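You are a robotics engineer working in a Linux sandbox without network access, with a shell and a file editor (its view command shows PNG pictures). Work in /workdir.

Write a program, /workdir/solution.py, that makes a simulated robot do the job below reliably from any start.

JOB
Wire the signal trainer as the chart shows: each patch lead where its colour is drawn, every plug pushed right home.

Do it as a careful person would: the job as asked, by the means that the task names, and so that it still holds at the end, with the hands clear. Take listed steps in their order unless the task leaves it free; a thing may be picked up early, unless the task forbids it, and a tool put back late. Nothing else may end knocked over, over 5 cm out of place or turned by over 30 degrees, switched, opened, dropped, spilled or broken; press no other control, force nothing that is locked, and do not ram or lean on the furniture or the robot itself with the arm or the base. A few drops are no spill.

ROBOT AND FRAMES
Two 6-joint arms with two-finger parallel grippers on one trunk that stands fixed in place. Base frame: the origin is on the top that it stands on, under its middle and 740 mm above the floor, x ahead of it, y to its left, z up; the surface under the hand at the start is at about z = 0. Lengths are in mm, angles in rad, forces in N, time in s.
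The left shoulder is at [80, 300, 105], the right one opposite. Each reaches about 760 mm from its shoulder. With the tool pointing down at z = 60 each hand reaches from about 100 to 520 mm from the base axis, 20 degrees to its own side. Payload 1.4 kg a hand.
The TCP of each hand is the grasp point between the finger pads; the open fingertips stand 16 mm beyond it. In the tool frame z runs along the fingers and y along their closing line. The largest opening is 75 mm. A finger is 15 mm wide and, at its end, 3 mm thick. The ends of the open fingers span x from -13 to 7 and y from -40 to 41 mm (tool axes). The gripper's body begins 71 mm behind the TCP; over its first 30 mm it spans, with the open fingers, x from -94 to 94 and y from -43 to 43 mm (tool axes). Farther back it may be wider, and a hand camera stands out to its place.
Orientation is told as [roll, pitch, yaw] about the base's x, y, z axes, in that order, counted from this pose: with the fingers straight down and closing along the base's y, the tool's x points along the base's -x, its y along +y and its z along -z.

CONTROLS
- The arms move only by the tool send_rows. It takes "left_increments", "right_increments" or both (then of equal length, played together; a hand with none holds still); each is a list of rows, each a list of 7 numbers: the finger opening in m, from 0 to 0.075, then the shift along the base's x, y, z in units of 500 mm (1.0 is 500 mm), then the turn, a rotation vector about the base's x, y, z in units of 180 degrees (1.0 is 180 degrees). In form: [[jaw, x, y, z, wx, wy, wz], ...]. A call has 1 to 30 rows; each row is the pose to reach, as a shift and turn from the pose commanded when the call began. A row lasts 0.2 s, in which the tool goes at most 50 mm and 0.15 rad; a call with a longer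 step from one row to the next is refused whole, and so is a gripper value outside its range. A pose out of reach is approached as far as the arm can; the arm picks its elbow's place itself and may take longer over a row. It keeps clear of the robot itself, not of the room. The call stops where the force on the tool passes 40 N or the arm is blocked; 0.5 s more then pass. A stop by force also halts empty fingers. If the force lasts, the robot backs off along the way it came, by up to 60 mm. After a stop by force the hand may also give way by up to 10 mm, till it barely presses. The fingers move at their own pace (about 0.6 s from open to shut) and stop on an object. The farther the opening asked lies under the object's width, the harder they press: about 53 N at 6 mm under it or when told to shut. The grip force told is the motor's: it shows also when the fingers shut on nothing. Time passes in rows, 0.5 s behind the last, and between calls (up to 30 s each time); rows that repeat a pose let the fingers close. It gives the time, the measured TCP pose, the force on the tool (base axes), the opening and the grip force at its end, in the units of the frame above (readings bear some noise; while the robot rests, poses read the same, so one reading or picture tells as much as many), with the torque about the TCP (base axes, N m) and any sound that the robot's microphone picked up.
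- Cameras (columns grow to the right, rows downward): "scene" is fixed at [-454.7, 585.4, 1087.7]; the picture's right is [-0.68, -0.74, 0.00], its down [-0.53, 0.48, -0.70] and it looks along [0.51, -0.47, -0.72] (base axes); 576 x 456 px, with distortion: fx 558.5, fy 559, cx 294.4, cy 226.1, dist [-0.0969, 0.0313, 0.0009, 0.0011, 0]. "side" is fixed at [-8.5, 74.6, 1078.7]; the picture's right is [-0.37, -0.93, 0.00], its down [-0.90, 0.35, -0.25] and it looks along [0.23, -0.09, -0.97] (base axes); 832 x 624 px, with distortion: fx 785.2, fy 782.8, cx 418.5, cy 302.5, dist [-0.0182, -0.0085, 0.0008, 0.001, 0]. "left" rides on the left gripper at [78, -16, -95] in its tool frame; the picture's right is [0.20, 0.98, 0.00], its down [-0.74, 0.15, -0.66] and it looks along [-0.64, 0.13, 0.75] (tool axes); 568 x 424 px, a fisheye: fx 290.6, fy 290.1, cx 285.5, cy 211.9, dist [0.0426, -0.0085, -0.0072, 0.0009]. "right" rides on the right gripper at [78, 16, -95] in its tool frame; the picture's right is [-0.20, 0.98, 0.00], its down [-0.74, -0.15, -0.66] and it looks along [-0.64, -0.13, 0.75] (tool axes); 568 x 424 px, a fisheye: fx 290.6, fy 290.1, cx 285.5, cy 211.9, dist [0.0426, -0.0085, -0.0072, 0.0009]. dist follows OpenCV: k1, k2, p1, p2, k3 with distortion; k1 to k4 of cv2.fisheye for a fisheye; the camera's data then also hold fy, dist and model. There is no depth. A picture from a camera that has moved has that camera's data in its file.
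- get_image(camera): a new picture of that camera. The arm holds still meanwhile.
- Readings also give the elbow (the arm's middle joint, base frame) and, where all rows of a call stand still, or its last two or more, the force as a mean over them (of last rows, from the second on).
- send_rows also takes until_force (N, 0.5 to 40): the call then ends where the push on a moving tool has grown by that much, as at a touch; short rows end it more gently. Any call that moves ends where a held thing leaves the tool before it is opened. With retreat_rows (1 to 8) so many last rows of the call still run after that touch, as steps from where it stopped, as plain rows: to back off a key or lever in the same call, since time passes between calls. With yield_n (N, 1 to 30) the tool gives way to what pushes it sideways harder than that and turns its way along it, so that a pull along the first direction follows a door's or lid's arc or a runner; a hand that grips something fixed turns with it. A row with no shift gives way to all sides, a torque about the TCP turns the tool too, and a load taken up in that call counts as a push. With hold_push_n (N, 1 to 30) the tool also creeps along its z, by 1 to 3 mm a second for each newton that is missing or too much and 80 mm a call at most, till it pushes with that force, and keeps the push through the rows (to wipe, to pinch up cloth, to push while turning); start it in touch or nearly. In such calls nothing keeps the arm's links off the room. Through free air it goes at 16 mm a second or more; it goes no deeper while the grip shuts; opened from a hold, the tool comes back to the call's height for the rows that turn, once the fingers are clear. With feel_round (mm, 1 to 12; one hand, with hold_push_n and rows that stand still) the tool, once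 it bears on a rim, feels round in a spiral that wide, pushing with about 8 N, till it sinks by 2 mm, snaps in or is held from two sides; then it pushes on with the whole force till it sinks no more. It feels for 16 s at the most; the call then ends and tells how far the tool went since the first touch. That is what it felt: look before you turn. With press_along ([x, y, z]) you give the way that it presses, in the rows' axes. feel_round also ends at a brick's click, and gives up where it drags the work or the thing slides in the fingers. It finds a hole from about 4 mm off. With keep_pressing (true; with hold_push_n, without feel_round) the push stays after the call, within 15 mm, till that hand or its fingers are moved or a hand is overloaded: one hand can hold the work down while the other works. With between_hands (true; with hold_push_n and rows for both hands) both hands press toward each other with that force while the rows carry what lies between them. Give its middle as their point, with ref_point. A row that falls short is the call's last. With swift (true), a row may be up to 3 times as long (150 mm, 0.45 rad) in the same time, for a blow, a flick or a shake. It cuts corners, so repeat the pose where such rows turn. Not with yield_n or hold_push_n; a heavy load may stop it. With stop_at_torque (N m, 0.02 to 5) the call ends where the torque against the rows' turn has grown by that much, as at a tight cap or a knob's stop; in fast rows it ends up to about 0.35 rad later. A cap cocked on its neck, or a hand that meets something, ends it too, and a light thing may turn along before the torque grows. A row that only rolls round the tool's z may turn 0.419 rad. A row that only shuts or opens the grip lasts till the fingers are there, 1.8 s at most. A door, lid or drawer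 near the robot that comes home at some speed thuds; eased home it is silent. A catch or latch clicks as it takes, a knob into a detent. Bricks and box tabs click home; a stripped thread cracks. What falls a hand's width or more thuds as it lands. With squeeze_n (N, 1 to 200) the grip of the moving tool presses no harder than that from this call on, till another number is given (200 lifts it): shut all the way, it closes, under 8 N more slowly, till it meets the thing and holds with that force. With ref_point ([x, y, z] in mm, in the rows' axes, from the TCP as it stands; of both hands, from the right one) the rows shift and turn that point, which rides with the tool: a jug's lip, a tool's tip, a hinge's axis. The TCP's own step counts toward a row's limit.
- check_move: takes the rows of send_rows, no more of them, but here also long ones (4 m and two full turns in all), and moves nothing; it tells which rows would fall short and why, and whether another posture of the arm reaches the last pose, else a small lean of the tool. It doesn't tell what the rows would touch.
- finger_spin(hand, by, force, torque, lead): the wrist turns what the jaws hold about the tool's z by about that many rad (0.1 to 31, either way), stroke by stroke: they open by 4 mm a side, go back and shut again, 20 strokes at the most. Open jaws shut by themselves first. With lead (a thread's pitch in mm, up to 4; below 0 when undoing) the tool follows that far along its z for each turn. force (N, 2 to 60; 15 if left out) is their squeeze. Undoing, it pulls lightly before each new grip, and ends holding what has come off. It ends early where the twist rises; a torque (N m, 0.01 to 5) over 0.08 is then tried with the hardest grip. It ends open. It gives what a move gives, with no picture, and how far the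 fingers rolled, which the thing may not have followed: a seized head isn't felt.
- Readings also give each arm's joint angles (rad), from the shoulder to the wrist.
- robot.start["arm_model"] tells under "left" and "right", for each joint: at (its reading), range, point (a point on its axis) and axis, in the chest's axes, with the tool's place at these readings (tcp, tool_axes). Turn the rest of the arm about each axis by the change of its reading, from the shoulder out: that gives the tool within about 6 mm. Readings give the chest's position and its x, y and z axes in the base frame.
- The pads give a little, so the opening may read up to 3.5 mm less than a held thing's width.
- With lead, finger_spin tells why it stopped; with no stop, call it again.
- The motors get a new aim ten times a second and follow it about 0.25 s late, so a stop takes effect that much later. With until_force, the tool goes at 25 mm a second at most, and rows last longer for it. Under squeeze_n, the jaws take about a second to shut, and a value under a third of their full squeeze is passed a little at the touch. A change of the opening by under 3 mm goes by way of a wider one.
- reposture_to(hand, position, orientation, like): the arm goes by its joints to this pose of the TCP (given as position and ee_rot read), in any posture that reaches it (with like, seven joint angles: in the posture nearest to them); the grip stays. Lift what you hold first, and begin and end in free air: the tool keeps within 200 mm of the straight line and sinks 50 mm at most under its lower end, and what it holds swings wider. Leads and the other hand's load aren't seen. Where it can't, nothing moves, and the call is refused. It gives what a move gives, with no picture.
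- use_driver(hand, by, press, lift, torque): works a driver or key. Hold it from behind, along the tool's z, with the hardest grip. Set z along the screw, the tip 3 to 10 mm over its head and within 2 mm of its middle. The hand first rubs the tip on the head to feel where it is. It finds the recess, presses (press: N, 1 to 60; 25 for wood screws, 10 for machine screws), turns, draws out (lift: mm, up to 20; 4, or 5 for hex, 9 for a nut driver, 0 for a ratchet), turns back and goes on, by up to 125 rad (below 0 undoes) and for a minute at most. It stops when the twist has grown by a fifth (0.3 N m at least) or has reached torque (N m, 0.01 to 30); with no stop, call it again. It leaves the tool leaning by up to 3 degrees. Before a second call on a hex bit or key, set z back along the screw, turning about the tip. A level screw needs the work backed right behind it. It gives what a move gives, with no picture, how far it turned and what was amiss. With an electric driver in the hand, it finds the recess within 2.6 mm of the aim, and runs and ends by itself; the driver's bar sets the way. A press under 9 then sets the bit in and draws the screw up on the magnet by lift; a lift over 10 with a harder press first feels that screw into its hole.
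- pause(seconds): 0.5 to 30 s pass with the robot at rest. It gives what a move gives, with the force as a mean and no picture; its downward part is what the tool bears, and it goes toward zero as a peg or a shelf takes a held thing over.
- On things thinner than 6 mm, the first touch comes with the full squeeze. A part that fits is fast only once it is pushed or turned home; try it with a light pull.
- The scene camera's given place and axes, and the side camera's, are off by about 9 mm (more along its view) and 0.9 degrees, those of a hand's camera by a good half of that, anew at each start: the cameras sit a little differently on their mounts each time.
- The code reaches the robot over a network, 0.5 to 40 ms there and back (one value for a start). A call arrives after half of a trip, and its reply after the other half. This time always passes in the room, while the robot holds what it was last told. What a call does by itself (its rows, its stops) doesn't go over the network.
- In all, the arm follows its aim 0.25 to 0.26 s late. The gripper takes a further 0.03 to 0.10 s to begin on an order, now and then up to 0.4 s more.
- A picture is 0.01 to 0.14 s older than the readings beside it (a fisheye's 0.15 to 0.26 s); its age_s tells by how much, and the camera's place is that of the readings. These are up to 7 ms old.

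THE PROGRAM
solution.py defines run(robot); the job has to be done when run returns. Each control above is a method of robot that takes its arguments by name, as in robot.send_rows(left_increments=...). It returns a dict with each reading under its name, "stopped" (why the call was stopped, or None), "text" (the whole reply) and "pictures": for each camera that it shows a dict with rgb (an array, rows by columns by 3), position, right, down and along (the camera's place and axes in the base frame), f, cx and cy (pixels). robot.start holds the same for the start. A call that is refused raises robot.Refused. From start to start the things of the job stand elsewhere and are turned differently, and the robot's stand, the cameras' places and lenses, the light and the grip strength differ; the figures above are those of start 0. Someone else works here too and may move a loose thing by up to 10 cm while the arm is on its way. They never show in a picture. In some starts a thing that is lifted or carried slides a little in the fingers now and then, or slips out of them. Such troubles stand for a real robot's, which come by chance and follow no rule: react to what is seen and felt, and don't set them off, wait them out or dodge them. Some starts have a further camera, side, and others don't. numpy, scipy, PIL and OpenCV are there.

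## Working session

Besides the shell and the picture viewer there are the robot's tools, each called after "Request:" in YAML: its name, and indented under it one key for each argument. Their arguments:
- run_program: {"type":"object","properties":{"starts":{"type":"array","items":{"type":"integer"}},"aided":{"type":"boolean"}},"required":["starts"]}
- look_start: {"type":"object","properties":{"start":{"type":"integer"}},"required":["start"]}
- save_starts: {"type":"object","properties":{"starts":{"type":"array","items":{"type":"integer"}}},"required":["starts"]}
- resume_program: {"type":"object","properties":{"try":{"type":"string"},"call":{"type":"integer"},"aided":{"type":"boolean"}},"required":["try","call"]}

Start 0 reads:
time: 0.0
left_position: [397.0, 292.6, 113.3]
left_ee_rot: [-0.016, 0.012, 0.007]
left_force: [-0.1, -0.1, 0.4]
left_ft_torque: [0.01, -0.01, 0.03]
left_width: 75.0
left_finger_force: 0.0
left_joint angles: [0.012, 0.436, 0.0, 1.34, 1.377, 1.555, 0.019]
left_elbow: [192.0, 298.0, 344.0]
right_position: [398.1, -293.2, 121.6]
right_ee_rot: [0.014, 0.021, -0.003]
right_force: [-0.3, -0.7, -0.5]
right_ft_torque: [0.0, -0.01, 0.02]
right_width: 75.0
right_finger_force: 0.2
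right_joint angles: [0.01, 0.452, 0.0, 1.286, 1.422, 1.557, 0.014]
right_elbow: [195.1, -298.0, 343.0]
chest position: [0.1, -0.0, 104.9]
chest axes: [[1.0, 0.0, 0.0], [0.0, 1.0, 0.0], [0.0, 0.0, 1.0]]
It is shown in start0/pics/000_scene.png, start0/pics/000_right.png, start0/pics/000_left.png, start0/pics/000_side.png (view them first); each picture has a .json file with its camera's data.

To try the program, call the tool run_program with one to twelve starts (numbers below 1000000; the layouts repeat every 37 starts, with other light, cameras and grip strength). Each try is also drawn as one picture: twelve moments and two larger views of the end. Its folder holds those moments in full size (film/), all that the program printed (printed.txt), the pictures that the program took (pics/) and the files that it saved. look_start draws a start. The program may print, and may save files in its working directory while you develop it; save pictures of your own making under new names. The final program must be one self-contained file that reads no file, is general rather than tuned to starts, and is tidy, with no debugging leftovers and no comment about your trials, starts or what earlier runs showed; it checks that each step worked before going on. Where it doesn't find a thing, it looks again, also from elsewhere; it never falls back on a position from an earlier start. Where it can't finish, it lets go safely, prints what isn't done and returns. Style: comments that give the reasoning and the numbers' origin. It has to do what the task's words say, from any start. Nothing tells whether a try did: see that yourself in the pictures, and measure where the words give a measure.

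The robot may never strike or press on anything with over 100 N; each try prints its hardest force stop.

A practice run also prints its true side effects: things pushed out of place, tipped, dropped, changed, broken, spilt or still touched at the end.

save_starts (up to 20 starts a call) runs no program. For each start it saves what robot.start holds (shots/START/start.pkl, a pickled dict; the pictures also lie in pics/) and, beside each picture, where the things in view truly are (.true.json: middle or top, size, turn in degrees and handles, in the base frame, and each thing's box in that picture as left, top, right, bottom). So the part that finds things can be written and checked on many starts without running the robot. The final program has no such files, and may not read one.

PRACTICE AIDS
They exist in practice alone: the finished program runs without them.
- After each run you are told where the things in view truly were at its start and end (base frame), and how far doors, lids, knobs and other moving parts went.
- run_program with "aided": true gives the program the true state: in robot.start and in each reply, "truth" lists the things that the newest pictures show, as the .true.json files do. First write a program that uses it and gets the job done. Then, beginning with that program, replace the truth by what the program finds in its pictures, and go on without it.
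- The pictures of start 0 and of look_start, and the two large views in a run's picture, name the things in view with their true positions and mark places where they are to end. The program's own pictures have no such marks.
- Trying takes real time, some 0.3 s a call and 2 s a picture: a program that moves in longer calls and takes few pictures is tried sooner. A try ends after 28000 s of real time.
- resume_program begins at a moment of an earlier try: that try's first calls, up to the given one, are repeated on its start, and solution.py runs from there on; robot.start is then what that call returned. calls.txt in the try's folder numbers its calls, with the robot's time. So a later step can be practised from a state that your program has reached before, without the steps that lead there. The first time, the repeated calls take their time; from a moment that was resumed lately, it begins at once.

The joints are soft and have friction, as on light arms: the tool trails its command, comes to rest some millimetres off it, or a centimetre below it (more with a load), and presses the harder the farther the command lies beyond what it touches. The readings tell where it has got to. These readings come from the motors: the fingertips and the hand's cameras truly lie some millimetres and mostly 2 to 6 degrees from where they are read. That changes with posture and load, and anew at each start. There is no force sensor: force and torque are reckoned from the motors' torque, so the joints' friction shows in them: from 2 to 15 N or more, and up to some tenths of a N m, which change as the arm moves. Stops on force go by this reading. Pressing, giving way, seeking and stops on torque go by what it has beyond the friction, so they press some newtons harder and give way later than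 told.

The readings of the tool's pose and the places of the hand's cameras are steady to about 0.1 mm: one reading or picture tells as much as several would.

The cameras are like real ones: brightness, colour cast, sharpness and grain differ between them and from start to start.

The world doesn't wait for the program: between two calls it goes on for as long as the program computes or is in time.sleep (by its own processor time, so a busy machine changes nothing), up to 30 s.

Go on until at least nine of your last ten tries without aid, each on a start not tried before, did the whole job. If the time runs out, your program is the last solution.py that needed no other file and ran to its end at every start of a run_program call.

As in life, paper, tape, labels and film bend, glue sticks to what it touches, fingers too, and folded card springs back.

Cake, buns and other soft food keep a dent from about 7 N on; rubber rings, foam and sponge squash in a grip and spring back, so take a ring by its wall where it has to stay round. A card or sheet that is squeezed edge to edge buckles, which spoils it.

```bash
cd /workdir; ls -laR . | head -60; cat start0/pics/*.json; nproc; free -g; python3 -V; pip list 2>/dev/null
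```

```text
.:
total 16
drwxr-xr-x  4 agent agent 4096 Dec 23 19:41 .
drwxr-xr-x 22 root  root  4096 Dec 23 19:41 ..
drwxr-xr-x  2 agent agent 4096 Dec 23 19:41 pics
drwxr-xr-x  3 agent agent 4096 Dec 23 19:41 start0

./pics:
total 8
drwxr-xr-x 2 agent agent 4096 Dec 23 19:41 .
drwxr-xr-x 4 agent agent 4096 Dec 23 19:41 ..

./start0:
total 12
drwxr-xr-x 3 agent agent 4096 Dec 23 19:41 .
drwxr-xr-x 4 agent agent 4096 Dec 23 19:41 ..
drwxr-xr-x 2 agent agent 4096 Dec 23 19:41 pics

./start0/pics:
total 1700
drwxr-xr-x 2 agent agent   4096 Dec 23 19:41 .
drwxr-xr-x 3 agent agent   4096 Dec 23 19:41 ..
-rw-r--r-- 1 agent agent    272 Jan  1  1970 000_left.json
-rw-r--r-- 1 agent agent 349158 Jan  1  1970 000_left.png
-rw-r--r-- 1 agent agent    273 Jan  1  1970 000_right.json
-rw-r--r-- 1 agent agent 260236 Jan  1  1970 000_right.png
-rw-r--r-- 1 agent agent    275 Jan  1  1970 000_scene.json
-rw-r--r-- 1 agent agent 397502 Jan  1  1970 000_scene.png
-rw-r--r-- 1 agent agent    272 Jan  1  1970 000_side.json
-rw-r--r-- 1 agent agent 699914 Jan  1  1970 000_side.png
{"position": [320.6, 277.9, 209.0], "right": [-0.2077, 0.9781, -0.0133], "down": [0.7447, 0.1668, 0.6462], "along": [0.6343, 0.1243, -0.763], "f": 290.6, "cx": 285.5, "cy": 211.9, "fy": 290.1, "dist": [0.0426, -0.0085, -0.0072, 0.0009], "model": "fisheye", "age_s": 0.211}{"position": [320.9, -279.4, 218.6], "right": [0.2086, 0.9779, 0.0088], "down": [0.7499, -0.1657, 0.6404], "along": [0.6278, -0.1269, -0.768], "f": 290.6, "cx": 285.5, "cy": 211.9, "fy": 290.1, "dist": [0.0426, -0.0085, -0.0072, 0.0009], "model": "fisheye", "age_s": 0.223}{"position": [-454.7, 585.4, 1087.7], "right": [-0.6761, -0.7368, 0.0], "down": [-0.527, 0.4836, -0.6988], "along": [0.5149, -0.4725, -0.7153], "f": 558.5, "cx": 294.4, "cy": 226.1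, "fy": 559.0, "dist": [-0.0969, 0.0313, 0.0009, 0.0011, 0], "model": "radial", "age_s": 0.025}{"position": [-8.5, 74.6, 1078.7], "right": [-0.366, -0.9306, 0.0], "down": [-0.9009, 0.3544, -0.2505], "along": [0.2331, -0.0917, -0.9681], "f": 785.2, "cx": 418.5, "cy": 302.5, "fy": 782.8, "dist": [-0.0182, -0.0085, 0.0008, 0.001, 0], "model": "radial", "age_s": 0.028}2
               total        used        free      shared  buff/cache   available
Mem:               3           0           3           0           0           3
Swap:              0           0           0
Python 3.13.15
```

View /workdir/start0/pics/000_scene.png

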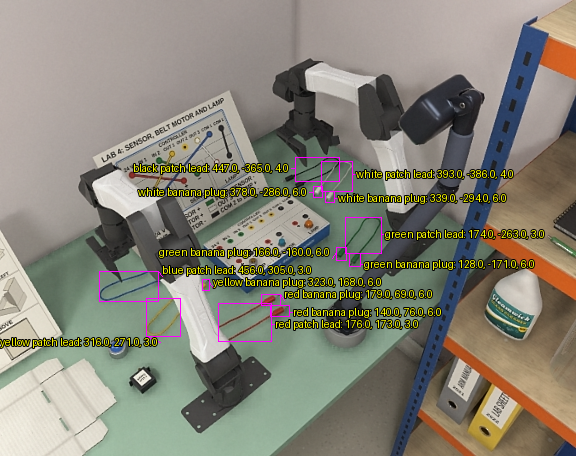

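View /workdir/start0/pics/000_side.png

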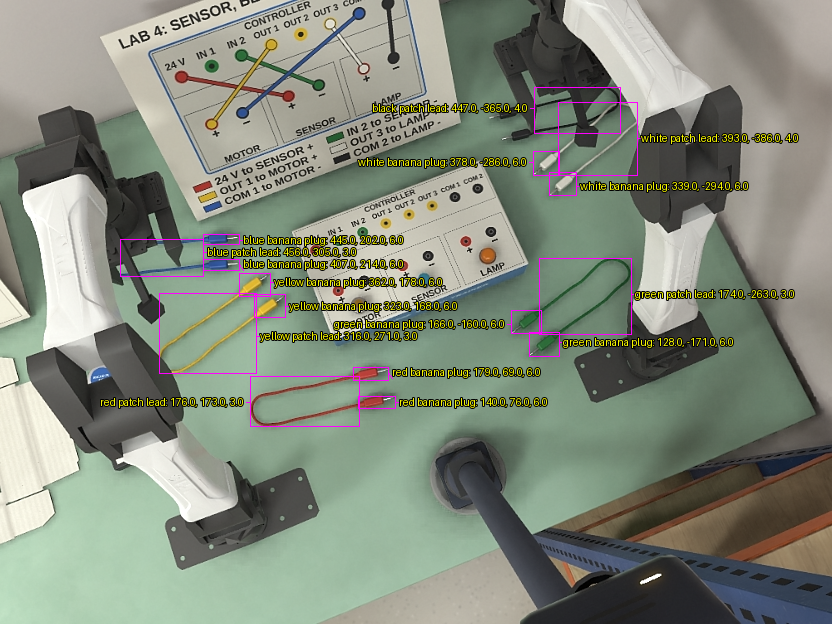

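View /workdir/start0/pics/000_left.png

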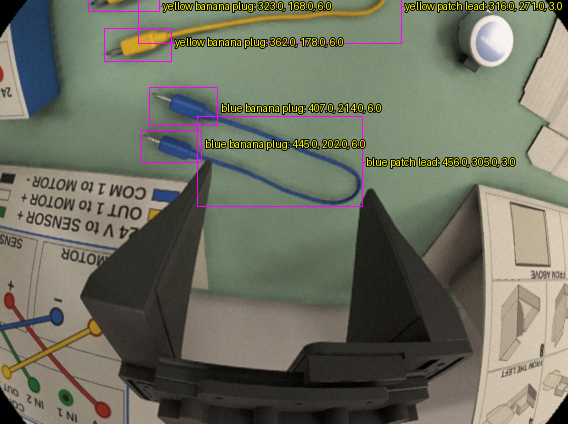

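View /workdir/start0/pics/000_right.png

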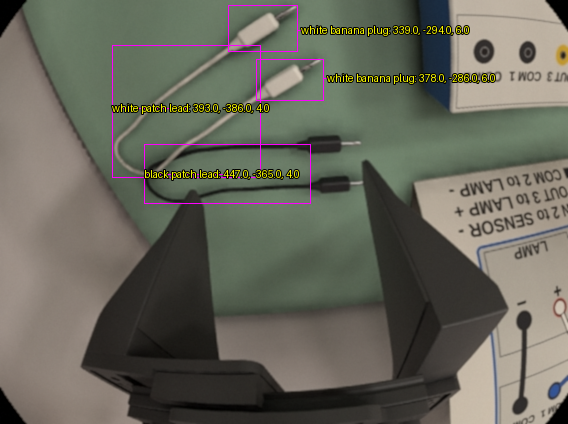

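Request:
save_starts:
  starts: [0,1,2,3,4,5,6,7,8,9,10,11,12,13,14,15,16,17,18,19]

```text
shots/0: start.pkl, pics/000_scene.true.json, pics/000_right.true.json, pics/000_left.true.json, pics/000_side.true.json
shots/1: start.pkl, pics/000_scene.true.json, pics/000_right.true.json, pics/000_left.true.json, pics/000_side.true.json
shots/2: start.pkl, pics/000_scene.true.json, pics/000_right.true.json, pics/000_left.true.json, pics/000_side.true.json
shots/3: start.pkl, pics/000_scene.true.json, pics/000_right.true.json, pics/000_left.true.json, pics/000_side.true.json
shots/4: start.pkl, pics/000_scene.true.json, pics/000_right.true.json, pics/000_left.true.json, pics/000_side.true.json
shots/5: start.pkl, pics/000_scene.true.json, pics/000_right.true.json, pics/000_left.true.json, pics/000_side.true.json
shots/6: start.pkl, pics/000_scene.true.json, pics/000_right.true.json, pics/000_left.true.json, pics/000_side.true.json
shots/7: start.pkl, pics/000_scene.true.json, pics/000_right.true.json, pics/000_left.true.json, pics/000_side.true.json
shots/8: start.pkl, pics/000_scene.true.json, pics/000_right.true.json, pics/000_left.true.json, pics/000_side.true.json
shots/9: start.pkl, pics/000_scene.true.json, pics/000_right.true.json, pics/000_left.true.json, pics/000_side.true.json
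shots/10: start.pkl, pics/000_scene.true.json, pics/000_right.true.json, pics/000_left.true.json, pics/000_side.true.json
shots/11: start.pkl, pics/000_scene.true.json, pics/000_right.true.json, pics/000_left.true.json, pics/000_side.true.json
shots/12: start.pkl, pics/000_scene.true.json, pics/000_right.true.json, pics/000_left.true.json, pics/000_side.true.json
shots/13: start.pkl, pics/000_scene.true.json, pics/000_right.true.json, pics/000_left.true.json, pics/000_side.true.json
shots/14: start.pkl, pics/000_scene.true.json, pics/000_right.true.json, pics/000_left.true.json, pics/000_side.true.json
shots/15: start.pkl, pics/000_scene.true.json, pics/000_right.true.json, pics/000_left.true.json, pics/000_side.true.json
shots/16: start.pkl, pics/000_scene.true.json, pics/000_right.true.json, pics/000_left.true.json, pics/000_side.true.json
shots/17: start.pkl, pics/000_scene.true.json, pics/000_right.true.json, pics/000_left.true.json, pics/000_side.true.json
shots/18: start.pkl, pics/000_scene.true.json, pics/000_right.true.json, pics/000_left.true.json, pics/000_side.true.json
shots/19: start.pkl, pics/000_scene.true.json, pics/000_right.true.json, pics/000_left.true.json, pics/000_side.true.json
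```

```bash
cd /workdir; ls -R shots/0; cat shots/0/pics/000_side.true.json; echo; python3 -c "
import pickle
d=pickle.load(open('shots/0/start.pkl','rb'))
for k,v in d.items():
    if k=='pictures':
        for c,p in v.items(): print(c,{a:(b if a!='rgb' else b.shape) for a,b in p.items()})
    else: print(k,v)
"; python3 -c "import cv2,scipy,numpy;print(cv2.__version__,scipy.__version__,numpy.__version__)"; python3 -c "import matplotlib" ; python3 -c "import torch"; python3 -c "import sklearn"; which gcc
```

```text
shots/0:
pics
start.pkl

shots/0/pics:
000_left.json
000_left.png
000_left.true.json
000_right.json
000_right.png
000_right.true.json
000_scene.json
000_scene.png
000_scene.true.json
000_side.json
000_side.png
000_side.true.json
{"time_s": 0.0, "things": [{"name": "red patch lead", "centre": [176.0, 173.0, 3.0], "corners": [[144.0, 100.0, 6.0], [183.0, 94.0, 6.0], [203.0, 235.0, 2.0], [172.0, 238.0, 2.0]], "top_z": 6.0, "box": [250, 376, 359, 426]}, {"name": "red banana plug", "centre": [140.0, 76.0, 6.0], "size": [12.0, 12.0, 51.0], "yaw": -105.0, "tilt": 90, "foot_top_z": [0.0, 12.0], "box": [358, 396, 395, 408]}, {"name": "red banana plug", "centre": [179.0, 69.0, 6.0], "size": [12.0, 12.0, 51.0], "yaw": -107.0, "tilt": 90, "foot_top_z": [0.0, 12.0], "box": [353, 367, 388, 380]}, {"name": "green patch lead", "centre": [174.0, -263.0, 3.0], "corners": [[134.0, -194.0, 6.0], [177.0, -328.0, 2.0], [206.0, -317.0, 2.0], [173.0, -184.0, 6.0]], "top_z": 6.0, "box": [539, 258, 631, 334]}, {"name": "green banana plug", "centre": [128.0, -171.0, 6.0], "size": [12.0, 12.0, 51.0], "yaw": -65.0, "tilt": 90, "foot_top_z": [0.0, 12.0], "box": [529, 332, 559, 356]}, {"name": "green banana plug", "centre": [166.0, -160.0, 6.0], "size": [12.0, 12.0, 51.0], "yaw": -74.0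, "tilt": 90, "foot_top_z": [0.0, 12.0], "box": [511, 310, 541, 333]}, {"name": "yellow patch lead", "centre": [316.0, 271.0, 3.0], "corners": [[285.0, 329.0, 2.0], [317.0, 191.0, 6.0], [355.0, 202.0, 6.0], [313.0, 337.0, 2.0]], "top_z": 6.0, "box": [159, 293, 256, 373]}, {"name": "yellow banana plug", "centre": [323.0, 168.0, 6.0], "size": [12.0, 12.0, 51.0], "yaw": -59.0, "tilt": 90, "foot_top_z": [0.0, 12.0], "box": [254, 294, 285, 317]}, {"name": "yellow banana plug", "centre": [362.0, 178.0, 6.0], "size": [12.0, 12.0, 51.0], "yaw": -78.0, "tilt": 90, "foot_top_z": [0.0, 12.0], "box": [239, 273, 270, 296]}, {"name": "white patch lead", "centre": [393.0, -386.0, 4.0], "corners": [[347.0, -317.0, 6.0], [401.0, -451.0, 2.0], [429.0, -435.0, 2.0], [387.0, -309.0, 6.0]], "top_z": 6.0, "box": [558, 102, 637, 175]}, {"name": "white banana plug", "centre": [339.0, -294.0, 6.0], "size": [12.0, 12.0, 51.0], "yaw": -90.0, "tilt": 90, "foot_top_z": [0.0, 12.0], "box": [549, 172, 576, 195]}, {"name": "white banana plug", "centre": [378.0, -286.0, 6.0], "size": [12.0, 12.0, 51.0], "yaw": 125.0, "tilt": 90, "foot_top_z": [0.0, 12.0], "box": [533, 151, 559, 175]}, {"name": "blue patch lead", "centre": [456.0, 305.0, 3.0], "corners": [[415.0, 237.0, 6.0], [453.0, 225.0, 6.0], [486.0, 359.0, 2.0], [458.0, 368.0, 2.0]], "top_z": 6.0, "box": [120, 239, 203, 276]}, {"name": "blue banana plug", "centre": [407.0, 214.0, 6.0], "size": [12.0, 12.0, 51.0], "yaw": -110.0, "tilt": 90, "foot_top_z": [0.0, 12.0], "box": [203, 259, 239, 270]}, {"name": "blue banana plug", "centre": [445.0, 202.0, 6.0], "size": [12.0, 12.0, 51.0], "yaw": -102.0, "tilt": 90, "foot_top_z": [0.0, 12.0], "box": [203, 234, 239, 244]}, {"name": "black patch lead", "centre": [447.0, -365.0, 4.0], "corners": [[426.0, -426.0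, 5.0], [457.0, -427.0, 7.0], [475.0, -287.0, 6.0], [433.0, -290.0, 6.0]], "top_z": 7.0, "box": [534, 87, 620, 133]}]}
stopped None
text time: 0.0
left_position: [397.0, 292.6, 113.3]
left_ee_rot: [-0.016, 0.012, 0.007]
left_force: [-0.1, -0.1, 0.4]
left_ft_torque: [0.01, -0.01, 0.03]
left_width: 75.0
left_finger_force: 0.0
left_joint angles: [0.012, 0.436, 0.0, 1.34, 1.377, 1.555, 0.019]
left_elbow: [192.0, 298.0, 344.0]
right_position: [398.1, -293.2, 121.6]
right_ee_rot: [0.014, 0.021, -0.003]
right_force: [-0.3, -0.7, -0.5]
right_ft_torque: [0.0, -0.01, 0.02]
right_width: 75.0
right_finger_force: 0.2
right_joint angles: [0.01, 0.452, 0.0, 1.286, 1.422, 1.557, 0.014]
right_elbow: [195.1, -298.0, 343.0]
chest position: [0.1, -0.0, 104.9]
chest axes: [[1.0, 0.0, 0.0], [0.0, 1.0, 0.0], [0.0, 0.0, 1.0]]
time 0.0
left_position [397.0, 292.6, 113.3]
left_ee_rot [-0.016, 0.012, 0.007]
left_force [-0.1, -0.1, 0.4]
left_ft_torque [0.01, -0.01, 0.03]
left_width 75.0
left_finger_force 0.0
left_joint angles [0.012, 0.436, 0.0, 1.34, 1.377, 1.555, 0.019]
left_elbow [192.0, 298.0, 344.0]
right_position [398.1, -293.2, 121.6]
right_ee_rot [0.014, 0.021, -0.003]
right_force [-0.3, -0.7, -0.5]
right_ft_torque [0.0, -0.01, 0.02]
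right_width 75.0
right_finger_force 0.2
right_joint angles [0.01, 0.452, 0.0, 1.286, 1.422, 1.557, 0.014]
right_elbow [195.1, -298.0, 343.0]
chest position [0.1, -0.0, 104.9]
chest axes [[1.0, 0.0, 0.0], [0.0, 1.0, 0.0], [0.0, 0.0, 1.0]]
scene {'position': array([-454.7,  585.4, 1087.7]), 'right': array([-0.6761, -0.7368,  0.    ]), 'down': array([-0.527 ,  0.4836, -0.6988]), 'along': array([ 0.5149, -0.4725, -0.7153]), 'f': 558.5, 'cx': 294.4, 'cy': 226.1, 'fy': 559.0, 'dist': array([-0.0969,  0.0313,  0.0009,  0.0011,  0.    ]), 'model': 'radial', 'age_s': 0.025, 'rgb': (456, 576, 3)}
right {'position': array([ 320.9, -279.4,  218.6]), 'right': array([0.2086, 0.9779, 0.0088]), 'down': array([ 0.7499, -0.1657,  0.6404]), 'along': array([ 0.6278, -0.1269, -0.768 ]), 'f': 290.6, 'cx': 285.5, 'cy': 211.9, 'fy': 290.1, 'dist': array([ 0.0426, -0.0085, -0.0072,  0.0009]), 'model': 'fisheye', 'age_s': 0.223, 'rgb': (424, 568, 3)}
left {'position': array([320.6, 277.9, 209. ]), 'right': array([-0.2077,  0.9781, -0.0133]), 'down': array([0.7447, 0.1668, 0.6462]), 'along': array([ 0.6343,  0.1243, -0.763 ]), 'f': 290.6, 'cx': 285.5, 'cy': 211.9, 'fy': 290.1, 'dist': array([ 0.0426, -0.0085, -0.0072,  0.0009]), 'model': 'fisheye', 'age_s': 0.211, 'rgb': (424, 568, 3)}
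side {'position': array([  -8.5,   74.6, 1078.7]), 'right': array([-0.366 , -0.9306,  0.    ]), 'down': array([-0.9009,  0.3544, -0.2505]), 'along': array([ 0.2331, -0.0917, -0.9681]), 'f': 785.2, 'cx': 418.5, 'cy': 302.5, 'fy': 782.8, 'dist': array([-0.0182, -0.0085,  0.0008,  0.001 ,  0.    ]), 'model': 'radial', 'age_s': 0.028, 'rgb': (624, 832, 3)}
arm_model {'left': {'at': [0.01204, 0.43686, 0.0, 1.33989, 1.37637, 1.55509, 0.01868], 'range': [[-2.58309, 3.01942], [-1.53589, 2.05949], [0.0, 0.0], [0.03491, 3.05433], [-1.53589, 1.53589], [0.03491, 3.10669], [-2.05949, 2.05949]], 'point': [[60.0, 300.0, -40.9], [80.0, 299.7, 0.0], [80.0, 299.7, 0.0], [191.7, 298.4, 239.2], [443.8, 295.4, 247.9], [482.4, 294.9, 173.4], [442.5, 294.9, 138.6]], 'axis': [[0.0, 0.0, -1.0], [0.012, 0.9999, 0.0], [0.0, 0.0, 0.0], [0.012, 0.9999, 0.0], [0.012, 0.9999, 0.0], [0.9999, -0.012, -0.0115], [0.0117, 0.0156, 0.9998]], 'slides': [False, False, False, False, False, False, False], 'tcp': [397.0, 292.5, 8.1], 'tool_axes': [[-0.9999, -0.0067, 0.0118], [-0.0069, 0.9999, -0.0155], [-0.0117, -0.0156, -0.9998]]}, 'right': {'at': [0.011, 0.45169, 0.0, 1.28683, 1.42314, 1.55701, 0.01466], 'range': [[-2.58309, 3.01942], [-1.53589, 2.05949], [0.0, 0.0], [0.03491, 3.05433], [-1.53589, 1.53589], [0.03491, 3.10669], [-2.05949, 2.05949]], 'point': [[60.0, -300.0, -40.9], [80.0, -299.8, 0.0], [80.0, -299.8, 0.0], [195.2, -298.5, 237.6], [446.8, -295.7, 255.8], [484.8, -295.3, 181.0], [444.6, -295.3, 146.5]], 'axis': [[0.0, 0.0, 1.0], [-0.011, 0.9999, 0.0], [0.0, 0.0, 0.0], [-0.011, 0.9999, 0.0], [-0.011, 0.9999, 0.0], [-0.9997, -0.011, 0.02], [-0.0202, 0.0136, -0.9997]], 'slides': [False, False, False, False, False, False, False], 'tcp': [398.0, -293.3, 16.5], 'tool_axes': [[-0.9998, 0.0037, 0.0202], [0.004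, 0.9999, 0.0135], [-0.0202, 0.0136, -0.9997]]}}
4.12.0 1.16.1 2.3.5Traceback (most recent call last):
  File "<string>", line 1, in <module>
    import matplotlib
ModuleNotFoundError: No module named 'matplotlib'
Traceback (most recent call last):
  File "<string>", line 1, in <module>
    import torch
ModuleNotFoundError: No module named 'torch'
Traceback (most recent call last):
  File "<string>", line 1, in <module>
    import sklearn
ModuleNotFoundError: No module named 'sklearn'
which: no gcc in (/usr/local/sbin:/usr/local/bin:/usr/sbin:/usr/bin:/sbin:/bin)
```

View /workdir/shots/0/pics/000_side.png

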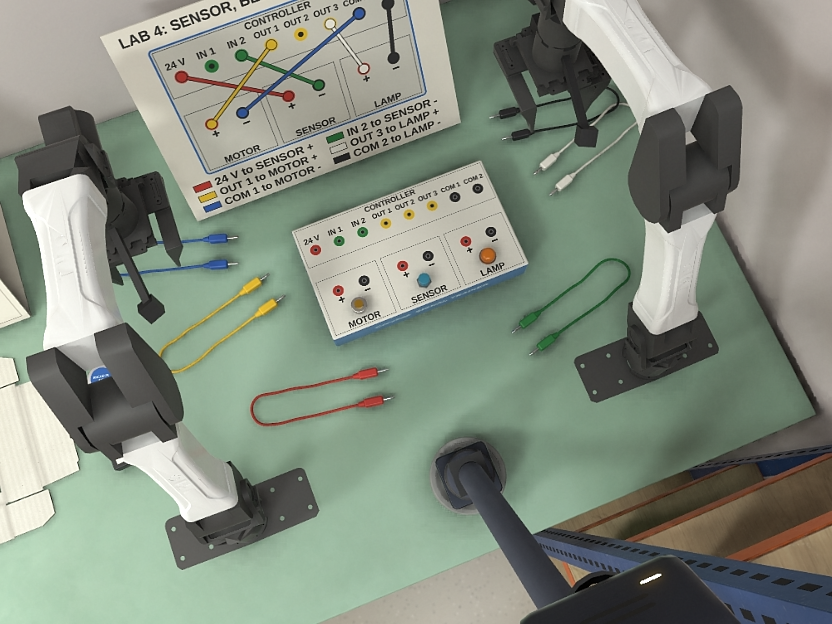

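Request:
save_starts:
  starts: [20,21,22,23,24,25,26]

```text
shots/20: start.pkl, pics/000_scene.true.json, pics/000_right.true.json, pics/000_left.true.json, pics/000_side.true.json
shots/21: start.pkl, pics/000_scene.true.json, pics/000_right.true.json, pics/000_left.true.json, pics/000_side.true.json
shots/22: start.pkl, pics/000_scene.true.json, pics/000_right.true.json, pics/000_left.true.json, pics/000_side.true.json
shots/23: start.pkl, pics/000_scene.true.json, pics/000_right.true.json, pics/000_left.true.json, pics/000_side.true.json
shots/24: start.pkl, pics/000_scene.true.json, pics/000_right.true.json, pics/000_left.true.json, pics/000_side.true.json
shots/25: start.pkl, pics/000_scene.true.json, pics/000_right.true.json, pics/000_left.true.json, pics/000_side.true.json
shots/26: start.pkl, pics/000_scene.true.json, pics/000_right.true.json, pics/000_left.true.json, pics/000_side.true.json
```

```bash
cd /workdir; mkdir -p v; cat > mont.py <<'E'
import cv2,sys,numpy as np
def mont(files,cols,out,scale=1.0,labels=None):
    ims=[cv2.imread(f) if isinstance(f,str) else f for f in files]
    ims=[cv2.resize(i,None,fx=scale,fy=scale,interpolation=cv2.INTER_AREA if scale<1 else cv2.INTER_CUBIC) for i in ims]
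    h=max(i.shape[0] for i in ims);w=max(i.shape[1] for i in ims)
    rows=(len(ims)+cols-1)//cols
    M=np.zeros((rows*h,cols*w,3),np.uint8)
    for k,i in enumerate(ims):
        r,c=divmod(k,cols);M[r*h:r*h+i.shape[0],c*w:c*w+i.shape[1]]=i
        t=labels[k] if labels else (files[k][-28:] if isinstance(files[k],str) else str(k))
        cv2.putText(M,t,(c*w+3,r*h+14),0,0.45,(0,255,255),1)
    cv2.imwrite(out,M)
if __name__=='__main__':
    mont(sys.argv[4:],int(sys.argv[2]),sys.argv[1],float(sys.argv[3]))
E
python3 mont.py v/a.png 2 1 shots/{1,2,3,4}/pics/000_side.png
python3 mont.py v/b.png 3 1 shots/{1,2,3,4,5,6}/pics/000_scene.png
cat shots/*/pics/*.true.json | grep -o '"name": "[^"]*"' | sort | uniq -c
```

```text
    108 "name": "black patch lead"
    216 "name": "blue banana plug"
    108 "name": "blue patch lead"
    216 "name": "green banana plug"
    108 "name": "green patch lead"
    216 "name": "red banana plug"
    108 "name": "red patch lead"
    216 "name": "white banana plug"
    108 "name": "white patch lead"
    216 "name": "yellow banana plug"
    108 "name": "yellow patch lead"
```

View /workdir/v/a.png

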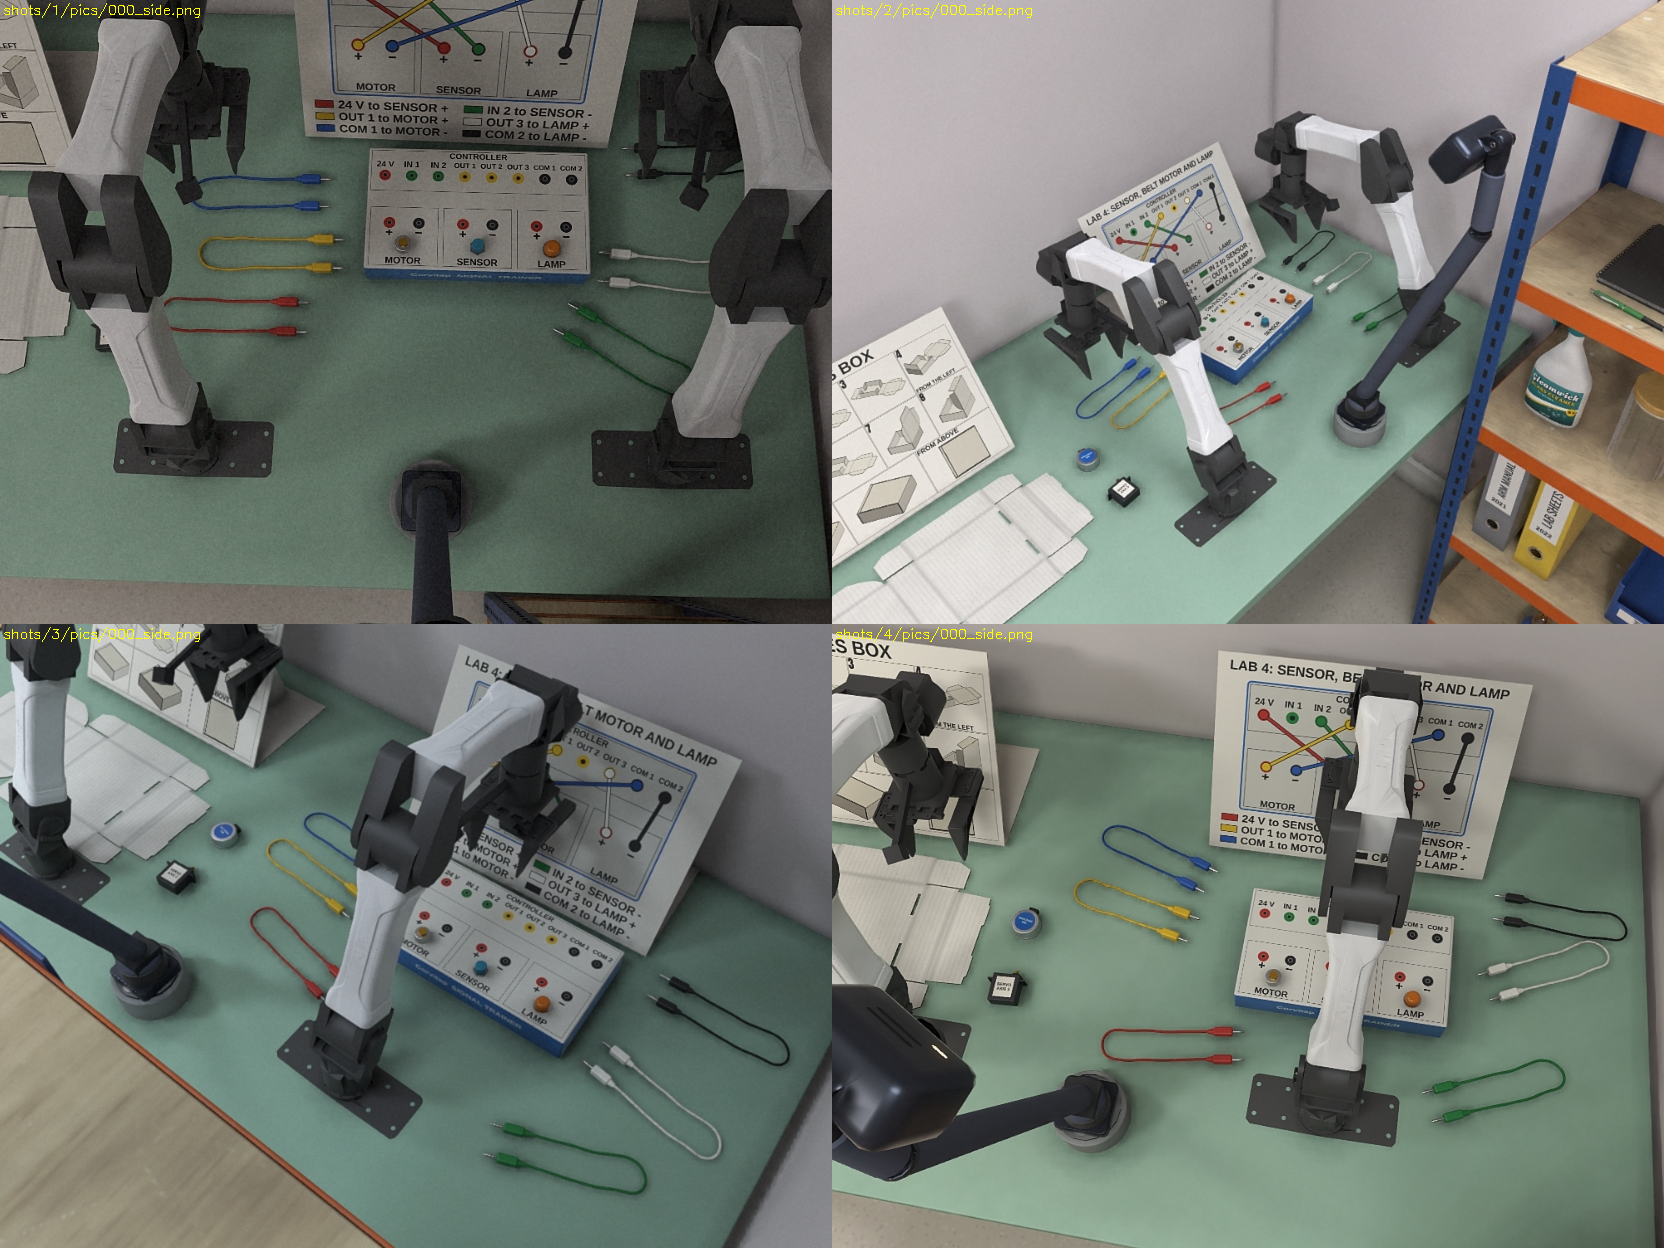

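View /workdir/v/b.png

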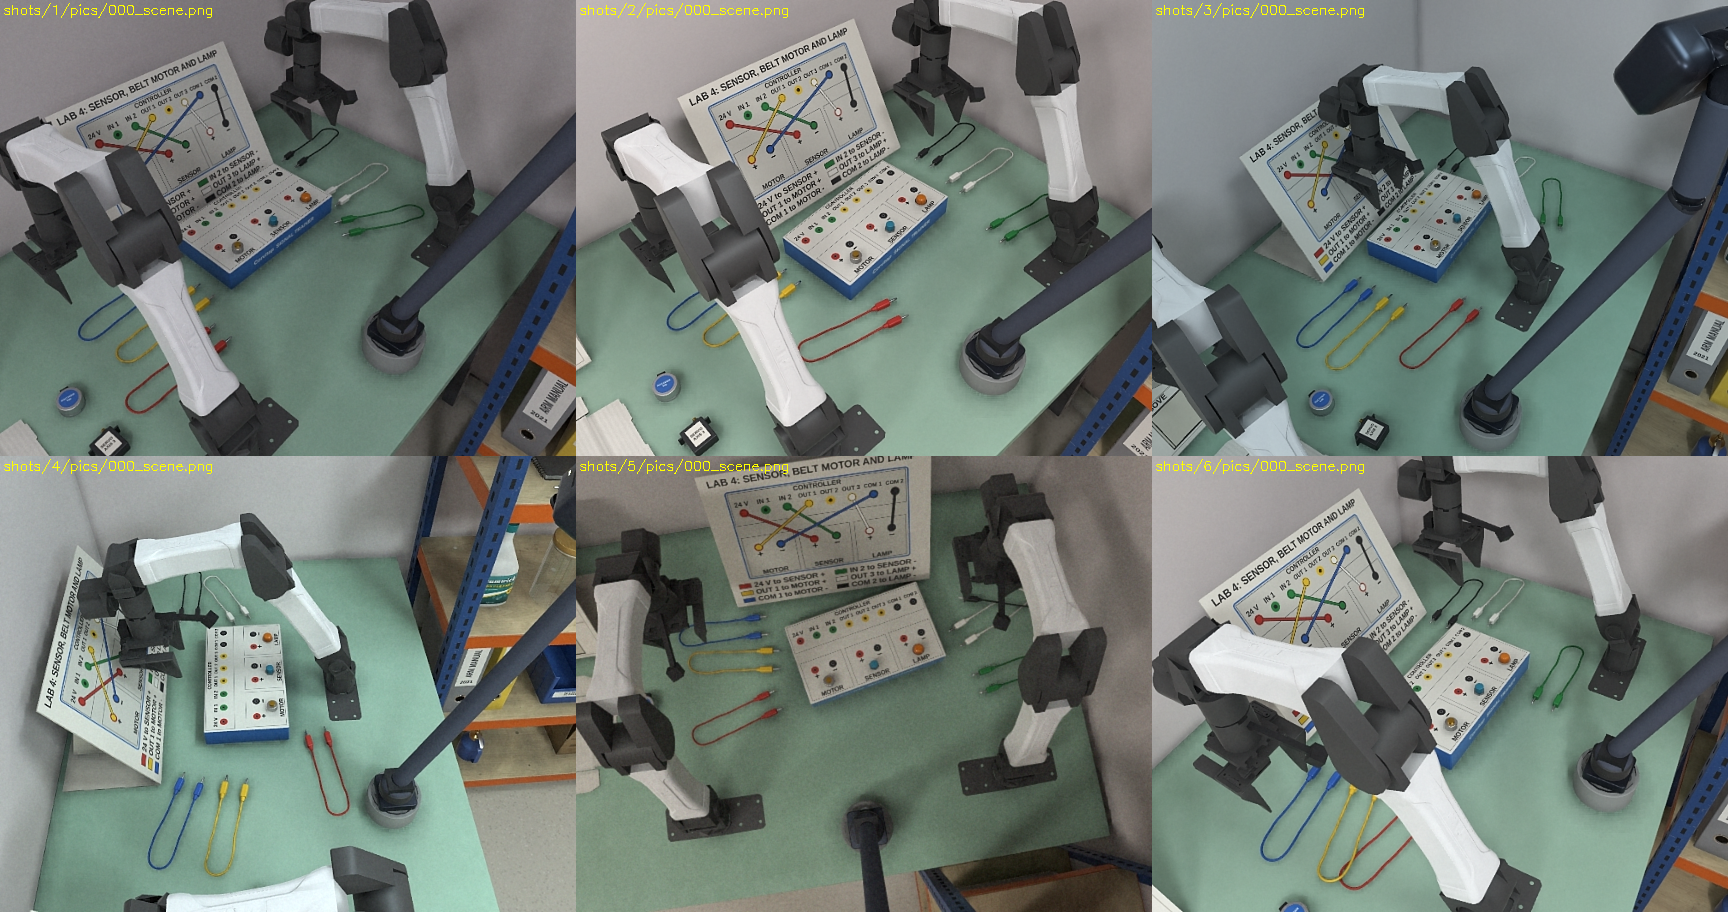

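```bash
cd /workdir; python3 mont.py v/a.png 4 0.55 shots/{5,6,7,8,9,10,11,12,13,14,15,16}/pics/000_side.png
python3 mont.py v/b.png 4 0.55 shots/{17,18,19,20,21,22,23,24,25,26}/pics/000_side.png
python3 - <<'E'
import json,pickle
for s in range(27):
    t=json.load(open(f'shots/{s}/pics/000_side.true.json'))['things']
    d=pickle.load(open(f'shots/{s}/start.pkl','rb'))
    o={}
    for x in t:
        c=x['name'].split()[0]
        if 'plug' in x['name']: o.setdefault(c,[]).append(tuple(int(v) for v in x['centre'][:2]))
        elif c=='black': o[c]=[tuple(int(v) for v in x['centre'][:2])]
    print(s,' '.join(f"{c[:3]}{o[c][0]}" for c in ['red','yellow','blue','green','white','black']), d['left_position'],d['right_position'],d['chest position'], list(d['pictures']))
E
```

```text
0 red(140, 76) yel(323, 168) blu(407, 214) gre(128, -171) whi(339, -294) bla(447, -365) [397.0, 292.6, 113.3] [398.1, -293.2, 121.6] [0.1, -0.0, 104.9] ['scene', 'right', 'left', 'side']
1 red(213, 189) yel(301, 147) blu(389, 169) gre(213, -176) whi(290, -240) bla(475, -384) [398.1, 293.4, 113.0] [398.7, -294.1, 121.7] [0.2, 0.0, 105.0] ['scene', 'right', 'left', 'side']
2 red(164, 56) yel(338, 154) blu(409, 190) gre(161, -242) whi(309, -284) bla(447, -393) [397.8, 293.6, 113.8] [398.4, -293.6, 121.9] [-0.1, 0.2, 104.9] ['scene', 'right', 'left', 'side']
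3 red(130, -186) yel(257, -117) blu(338, -123) gre(88, -524) whi(257, -558) bla(424, -678) [387.6, 219.2, 138.0] [398.2, -293.5, 121.2] [0.2, 0.0, 104.9] ['scene', 'right', 'left', 'side']
4 red(105, -159) yel(277, -49) blu(364, -57) gre(78, -468) whi(265, -534) bla(401, -637) [305.4, 293.9, 109.0] [397.8, -293.0, 120.9] [-0.0, -0.0, 105.0] ['scene', 'right', 'left', 'side']
5 red(254, 156) yel(345, 155) blu(422, 170) gre(232, -297) whi(342, -274) bla(426, -401) [398.1, 294.2, 114.1] [398.1, -294.1, 122.3] [0.1, -0.0, 104.8] ['scene', 'right', 'left', 'side']
6 red(219, 179) yel(324, 179) blu(398, 197) gre(133, -136) whi(341, -300) bla(437, -354) [398.4, 293.8, 112.2] [399.0, -293.9, 120.9] [0.0, -0.0, 105.0] ['scene', 'right', 'left', 'side']
7 red(149, -177) yel(325, -108) blu(421, -142) gre(184, -581) whi(329, -570) bla(455, -632) [398.0, 293.8, 112.9] [186.9, -628.0, 116.4] [-0.1, -0.2, 105.0] ['scene', 'right', 'left', 'side']
8 red(119, -167) yel(274, -109) blu(361, -141) gre(113, -488) whi(283, -595) bla(374, -674) [387.5, 220.9, 130.2] [157.1, -533.7, 120.8] [0.1, 0.0, 105.0] ['scene', 'right', 'left', 'side']
9 red(270, -128) yel(362, -131) blu(501, -104) gre(184, -468) whi(308, -532) bla(487, -679) [397.5, 294.1, 103.8] [187.1, -629.4, 116.7] [0.1, 0.1, 105.1] ['scene', 'right', 'left', 'side']
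10 red(114, 177) yel(258, 198) blu(365, 225) gre(171, -220) whi(286, -230) bla(423, -292) [397.3, 293.0, 112.3] [398.9, -293.4, 121.1] [-0.0, 0.0, 105.0] ['scene', 'right', 'left', 'side']
11 red(301, -147) yel(383, -98) blu(463, -173) gre(288, -586) whi(391, -557) bla(474, -671) [398.4, 293.4, 112.6] [187.1, -630.5, 116.1] [-0.1, 0.2, 104.8] ['scene', 'right', 'left', 'side']
12 red(225, -154) yel(299, -153) blu(424, -122) gre(258, -599) whi(336, -594) bla(501, -615) [398.7, 293.6, 113.2] [186.6, -629.9, 116.6] [0.0, 0.0, 104.8] ['scene', 'right', 'left', 'side']
13 red(165, -245) yel(373, -167) blu(453, -167) gre(229, -625) whi(371, -629) bla(495, -727) [397.4, 294.2, 112.9] [187.5, -630.6, 116.1] [0.1, 0.1, 105.0] ['scene', 'right', 'left', 'side']
14 red(260, -175) yel(364, -169) blu(464, -191) gre(277, -624) whi(368, -604) bla(473, -725) [398.8, 292.7, 113.4] [187.4, -630.2, 115.8] [-0.1, -0.0, 105.0] ['scene', 'right', 'left', 'side']
15 red(125, -143) yel(284, -102) blu(366, -130) gre(202, -580) whi(295, -527) bla(350, -707) [388.1, 219.2, 130.9] [187.5, -630.6, 116.2] [-0.1, 0.1, 105.0] ['scene', 'right', 'left', 'side']
16 red(222, 185) yel(204, 70) blu(392, 161) gre(235, -275) whi(316, -278) bla(431, -398) [397.8, 292.7, 113.1] [398.5, -294.0, 122.1] [0.2, -0.0, 104.8] ['scene', 'right', 'left', 'side']
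17 red(302, -177) yel(396, -185) blu(479, -202) gre(254, -590) whi(362, -655) bla(495, -748) [397.6, 293.2, 112.2] [398.5, -294.1, 120.9] [-0.1, -0.1, 104.8] ['scene', 'right', 'left', 'side']
18 red(228, 164) yel(332, 151) blu(411, 166) gre(230, -269) whi(348, -272) bla(441, -367) [397.5, 293.2, 112.4] [398.9, -294.7, 121.4] [0.0, -0.0, 105.1] ['scene', 'right', 'left', 'side']
19 red(89, -181) yel(287, -129) blu(369, -116) gre(93, -455) whi(261, -575) bla(401, -543) [305.7, 294.6, 119.8] [398.6, -294.2, 121.1] [0.0, 0.1, 105.0] ['scene', 'right', 'left', 'side']
20 red(245, -268) yel(382, -129) blu(467, -123) gre(161, -491) whi(365, -548) bla(512, -691) [397.5, 292.9, 113.4] [186.9, -627.9, 116.7] [-0.0, -0.0, 105.2] ['scene', 'right', 'left', 'side']
21 red(97, 161) yel(266, 231) blu(387, 240) gre(144, -227) whi(292, -241) bla(383, -304) [398.4, 293.6, 113.7] [397.8, -293.9, 122.4] [-0.0, 0.1, 105.1] ['scene', 'right', 'left', 'side']
22 red(249, 199) yel(422, 74) blu(461, 191) gre(236, -255) whi(321, -279) bla(403, -368) [398.0, 293.6, 113.2] [398.4, -294.2, 121.5] [-0.0, 0.0, 104.9] ['scene', 'right', 'left', 'side']
23 red(178, 111) yel(324, 181) blu(415, 138) gre(243, -274) whi(343, -296) bla(437, -354) [398.7, 292.8, 113.1] [397.5, -294.2, 121.4] [0.0, -0.1, 104.8] ['scene', 'right', 'left', 'side']
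24 red(142, -194) yel(289, -72) blu(370, -94) gre(118, -446) whi(285, -513) bla(358, -630) [305.9, 293.5, 113.6] [187.4, -630.6, 116.4] [-0.1, -0.1, 104.9] ['scene', 'right', 'left', 'side']
25 red(212, -331) yel(364, -163) blu(440, -178) gre(215, -538) whi(366, -605) bla(488, -720) [398.1, 292.8, 114.6] [186.6, -630.5, 117.0] [0.2, -0.0, 104.9] ['scene', 'right', 'left', 'side']
26 red(204, -122) yel(301, -138) blu(395, -146) gre(221, -576) whi(343, -564) bla(457, -578) [397.2, 293.4, 112.7] [187.1, -629.7, 116.6] [0.1, -0.1, 105.1] ['scene', 'right', 'left', 'side']
```

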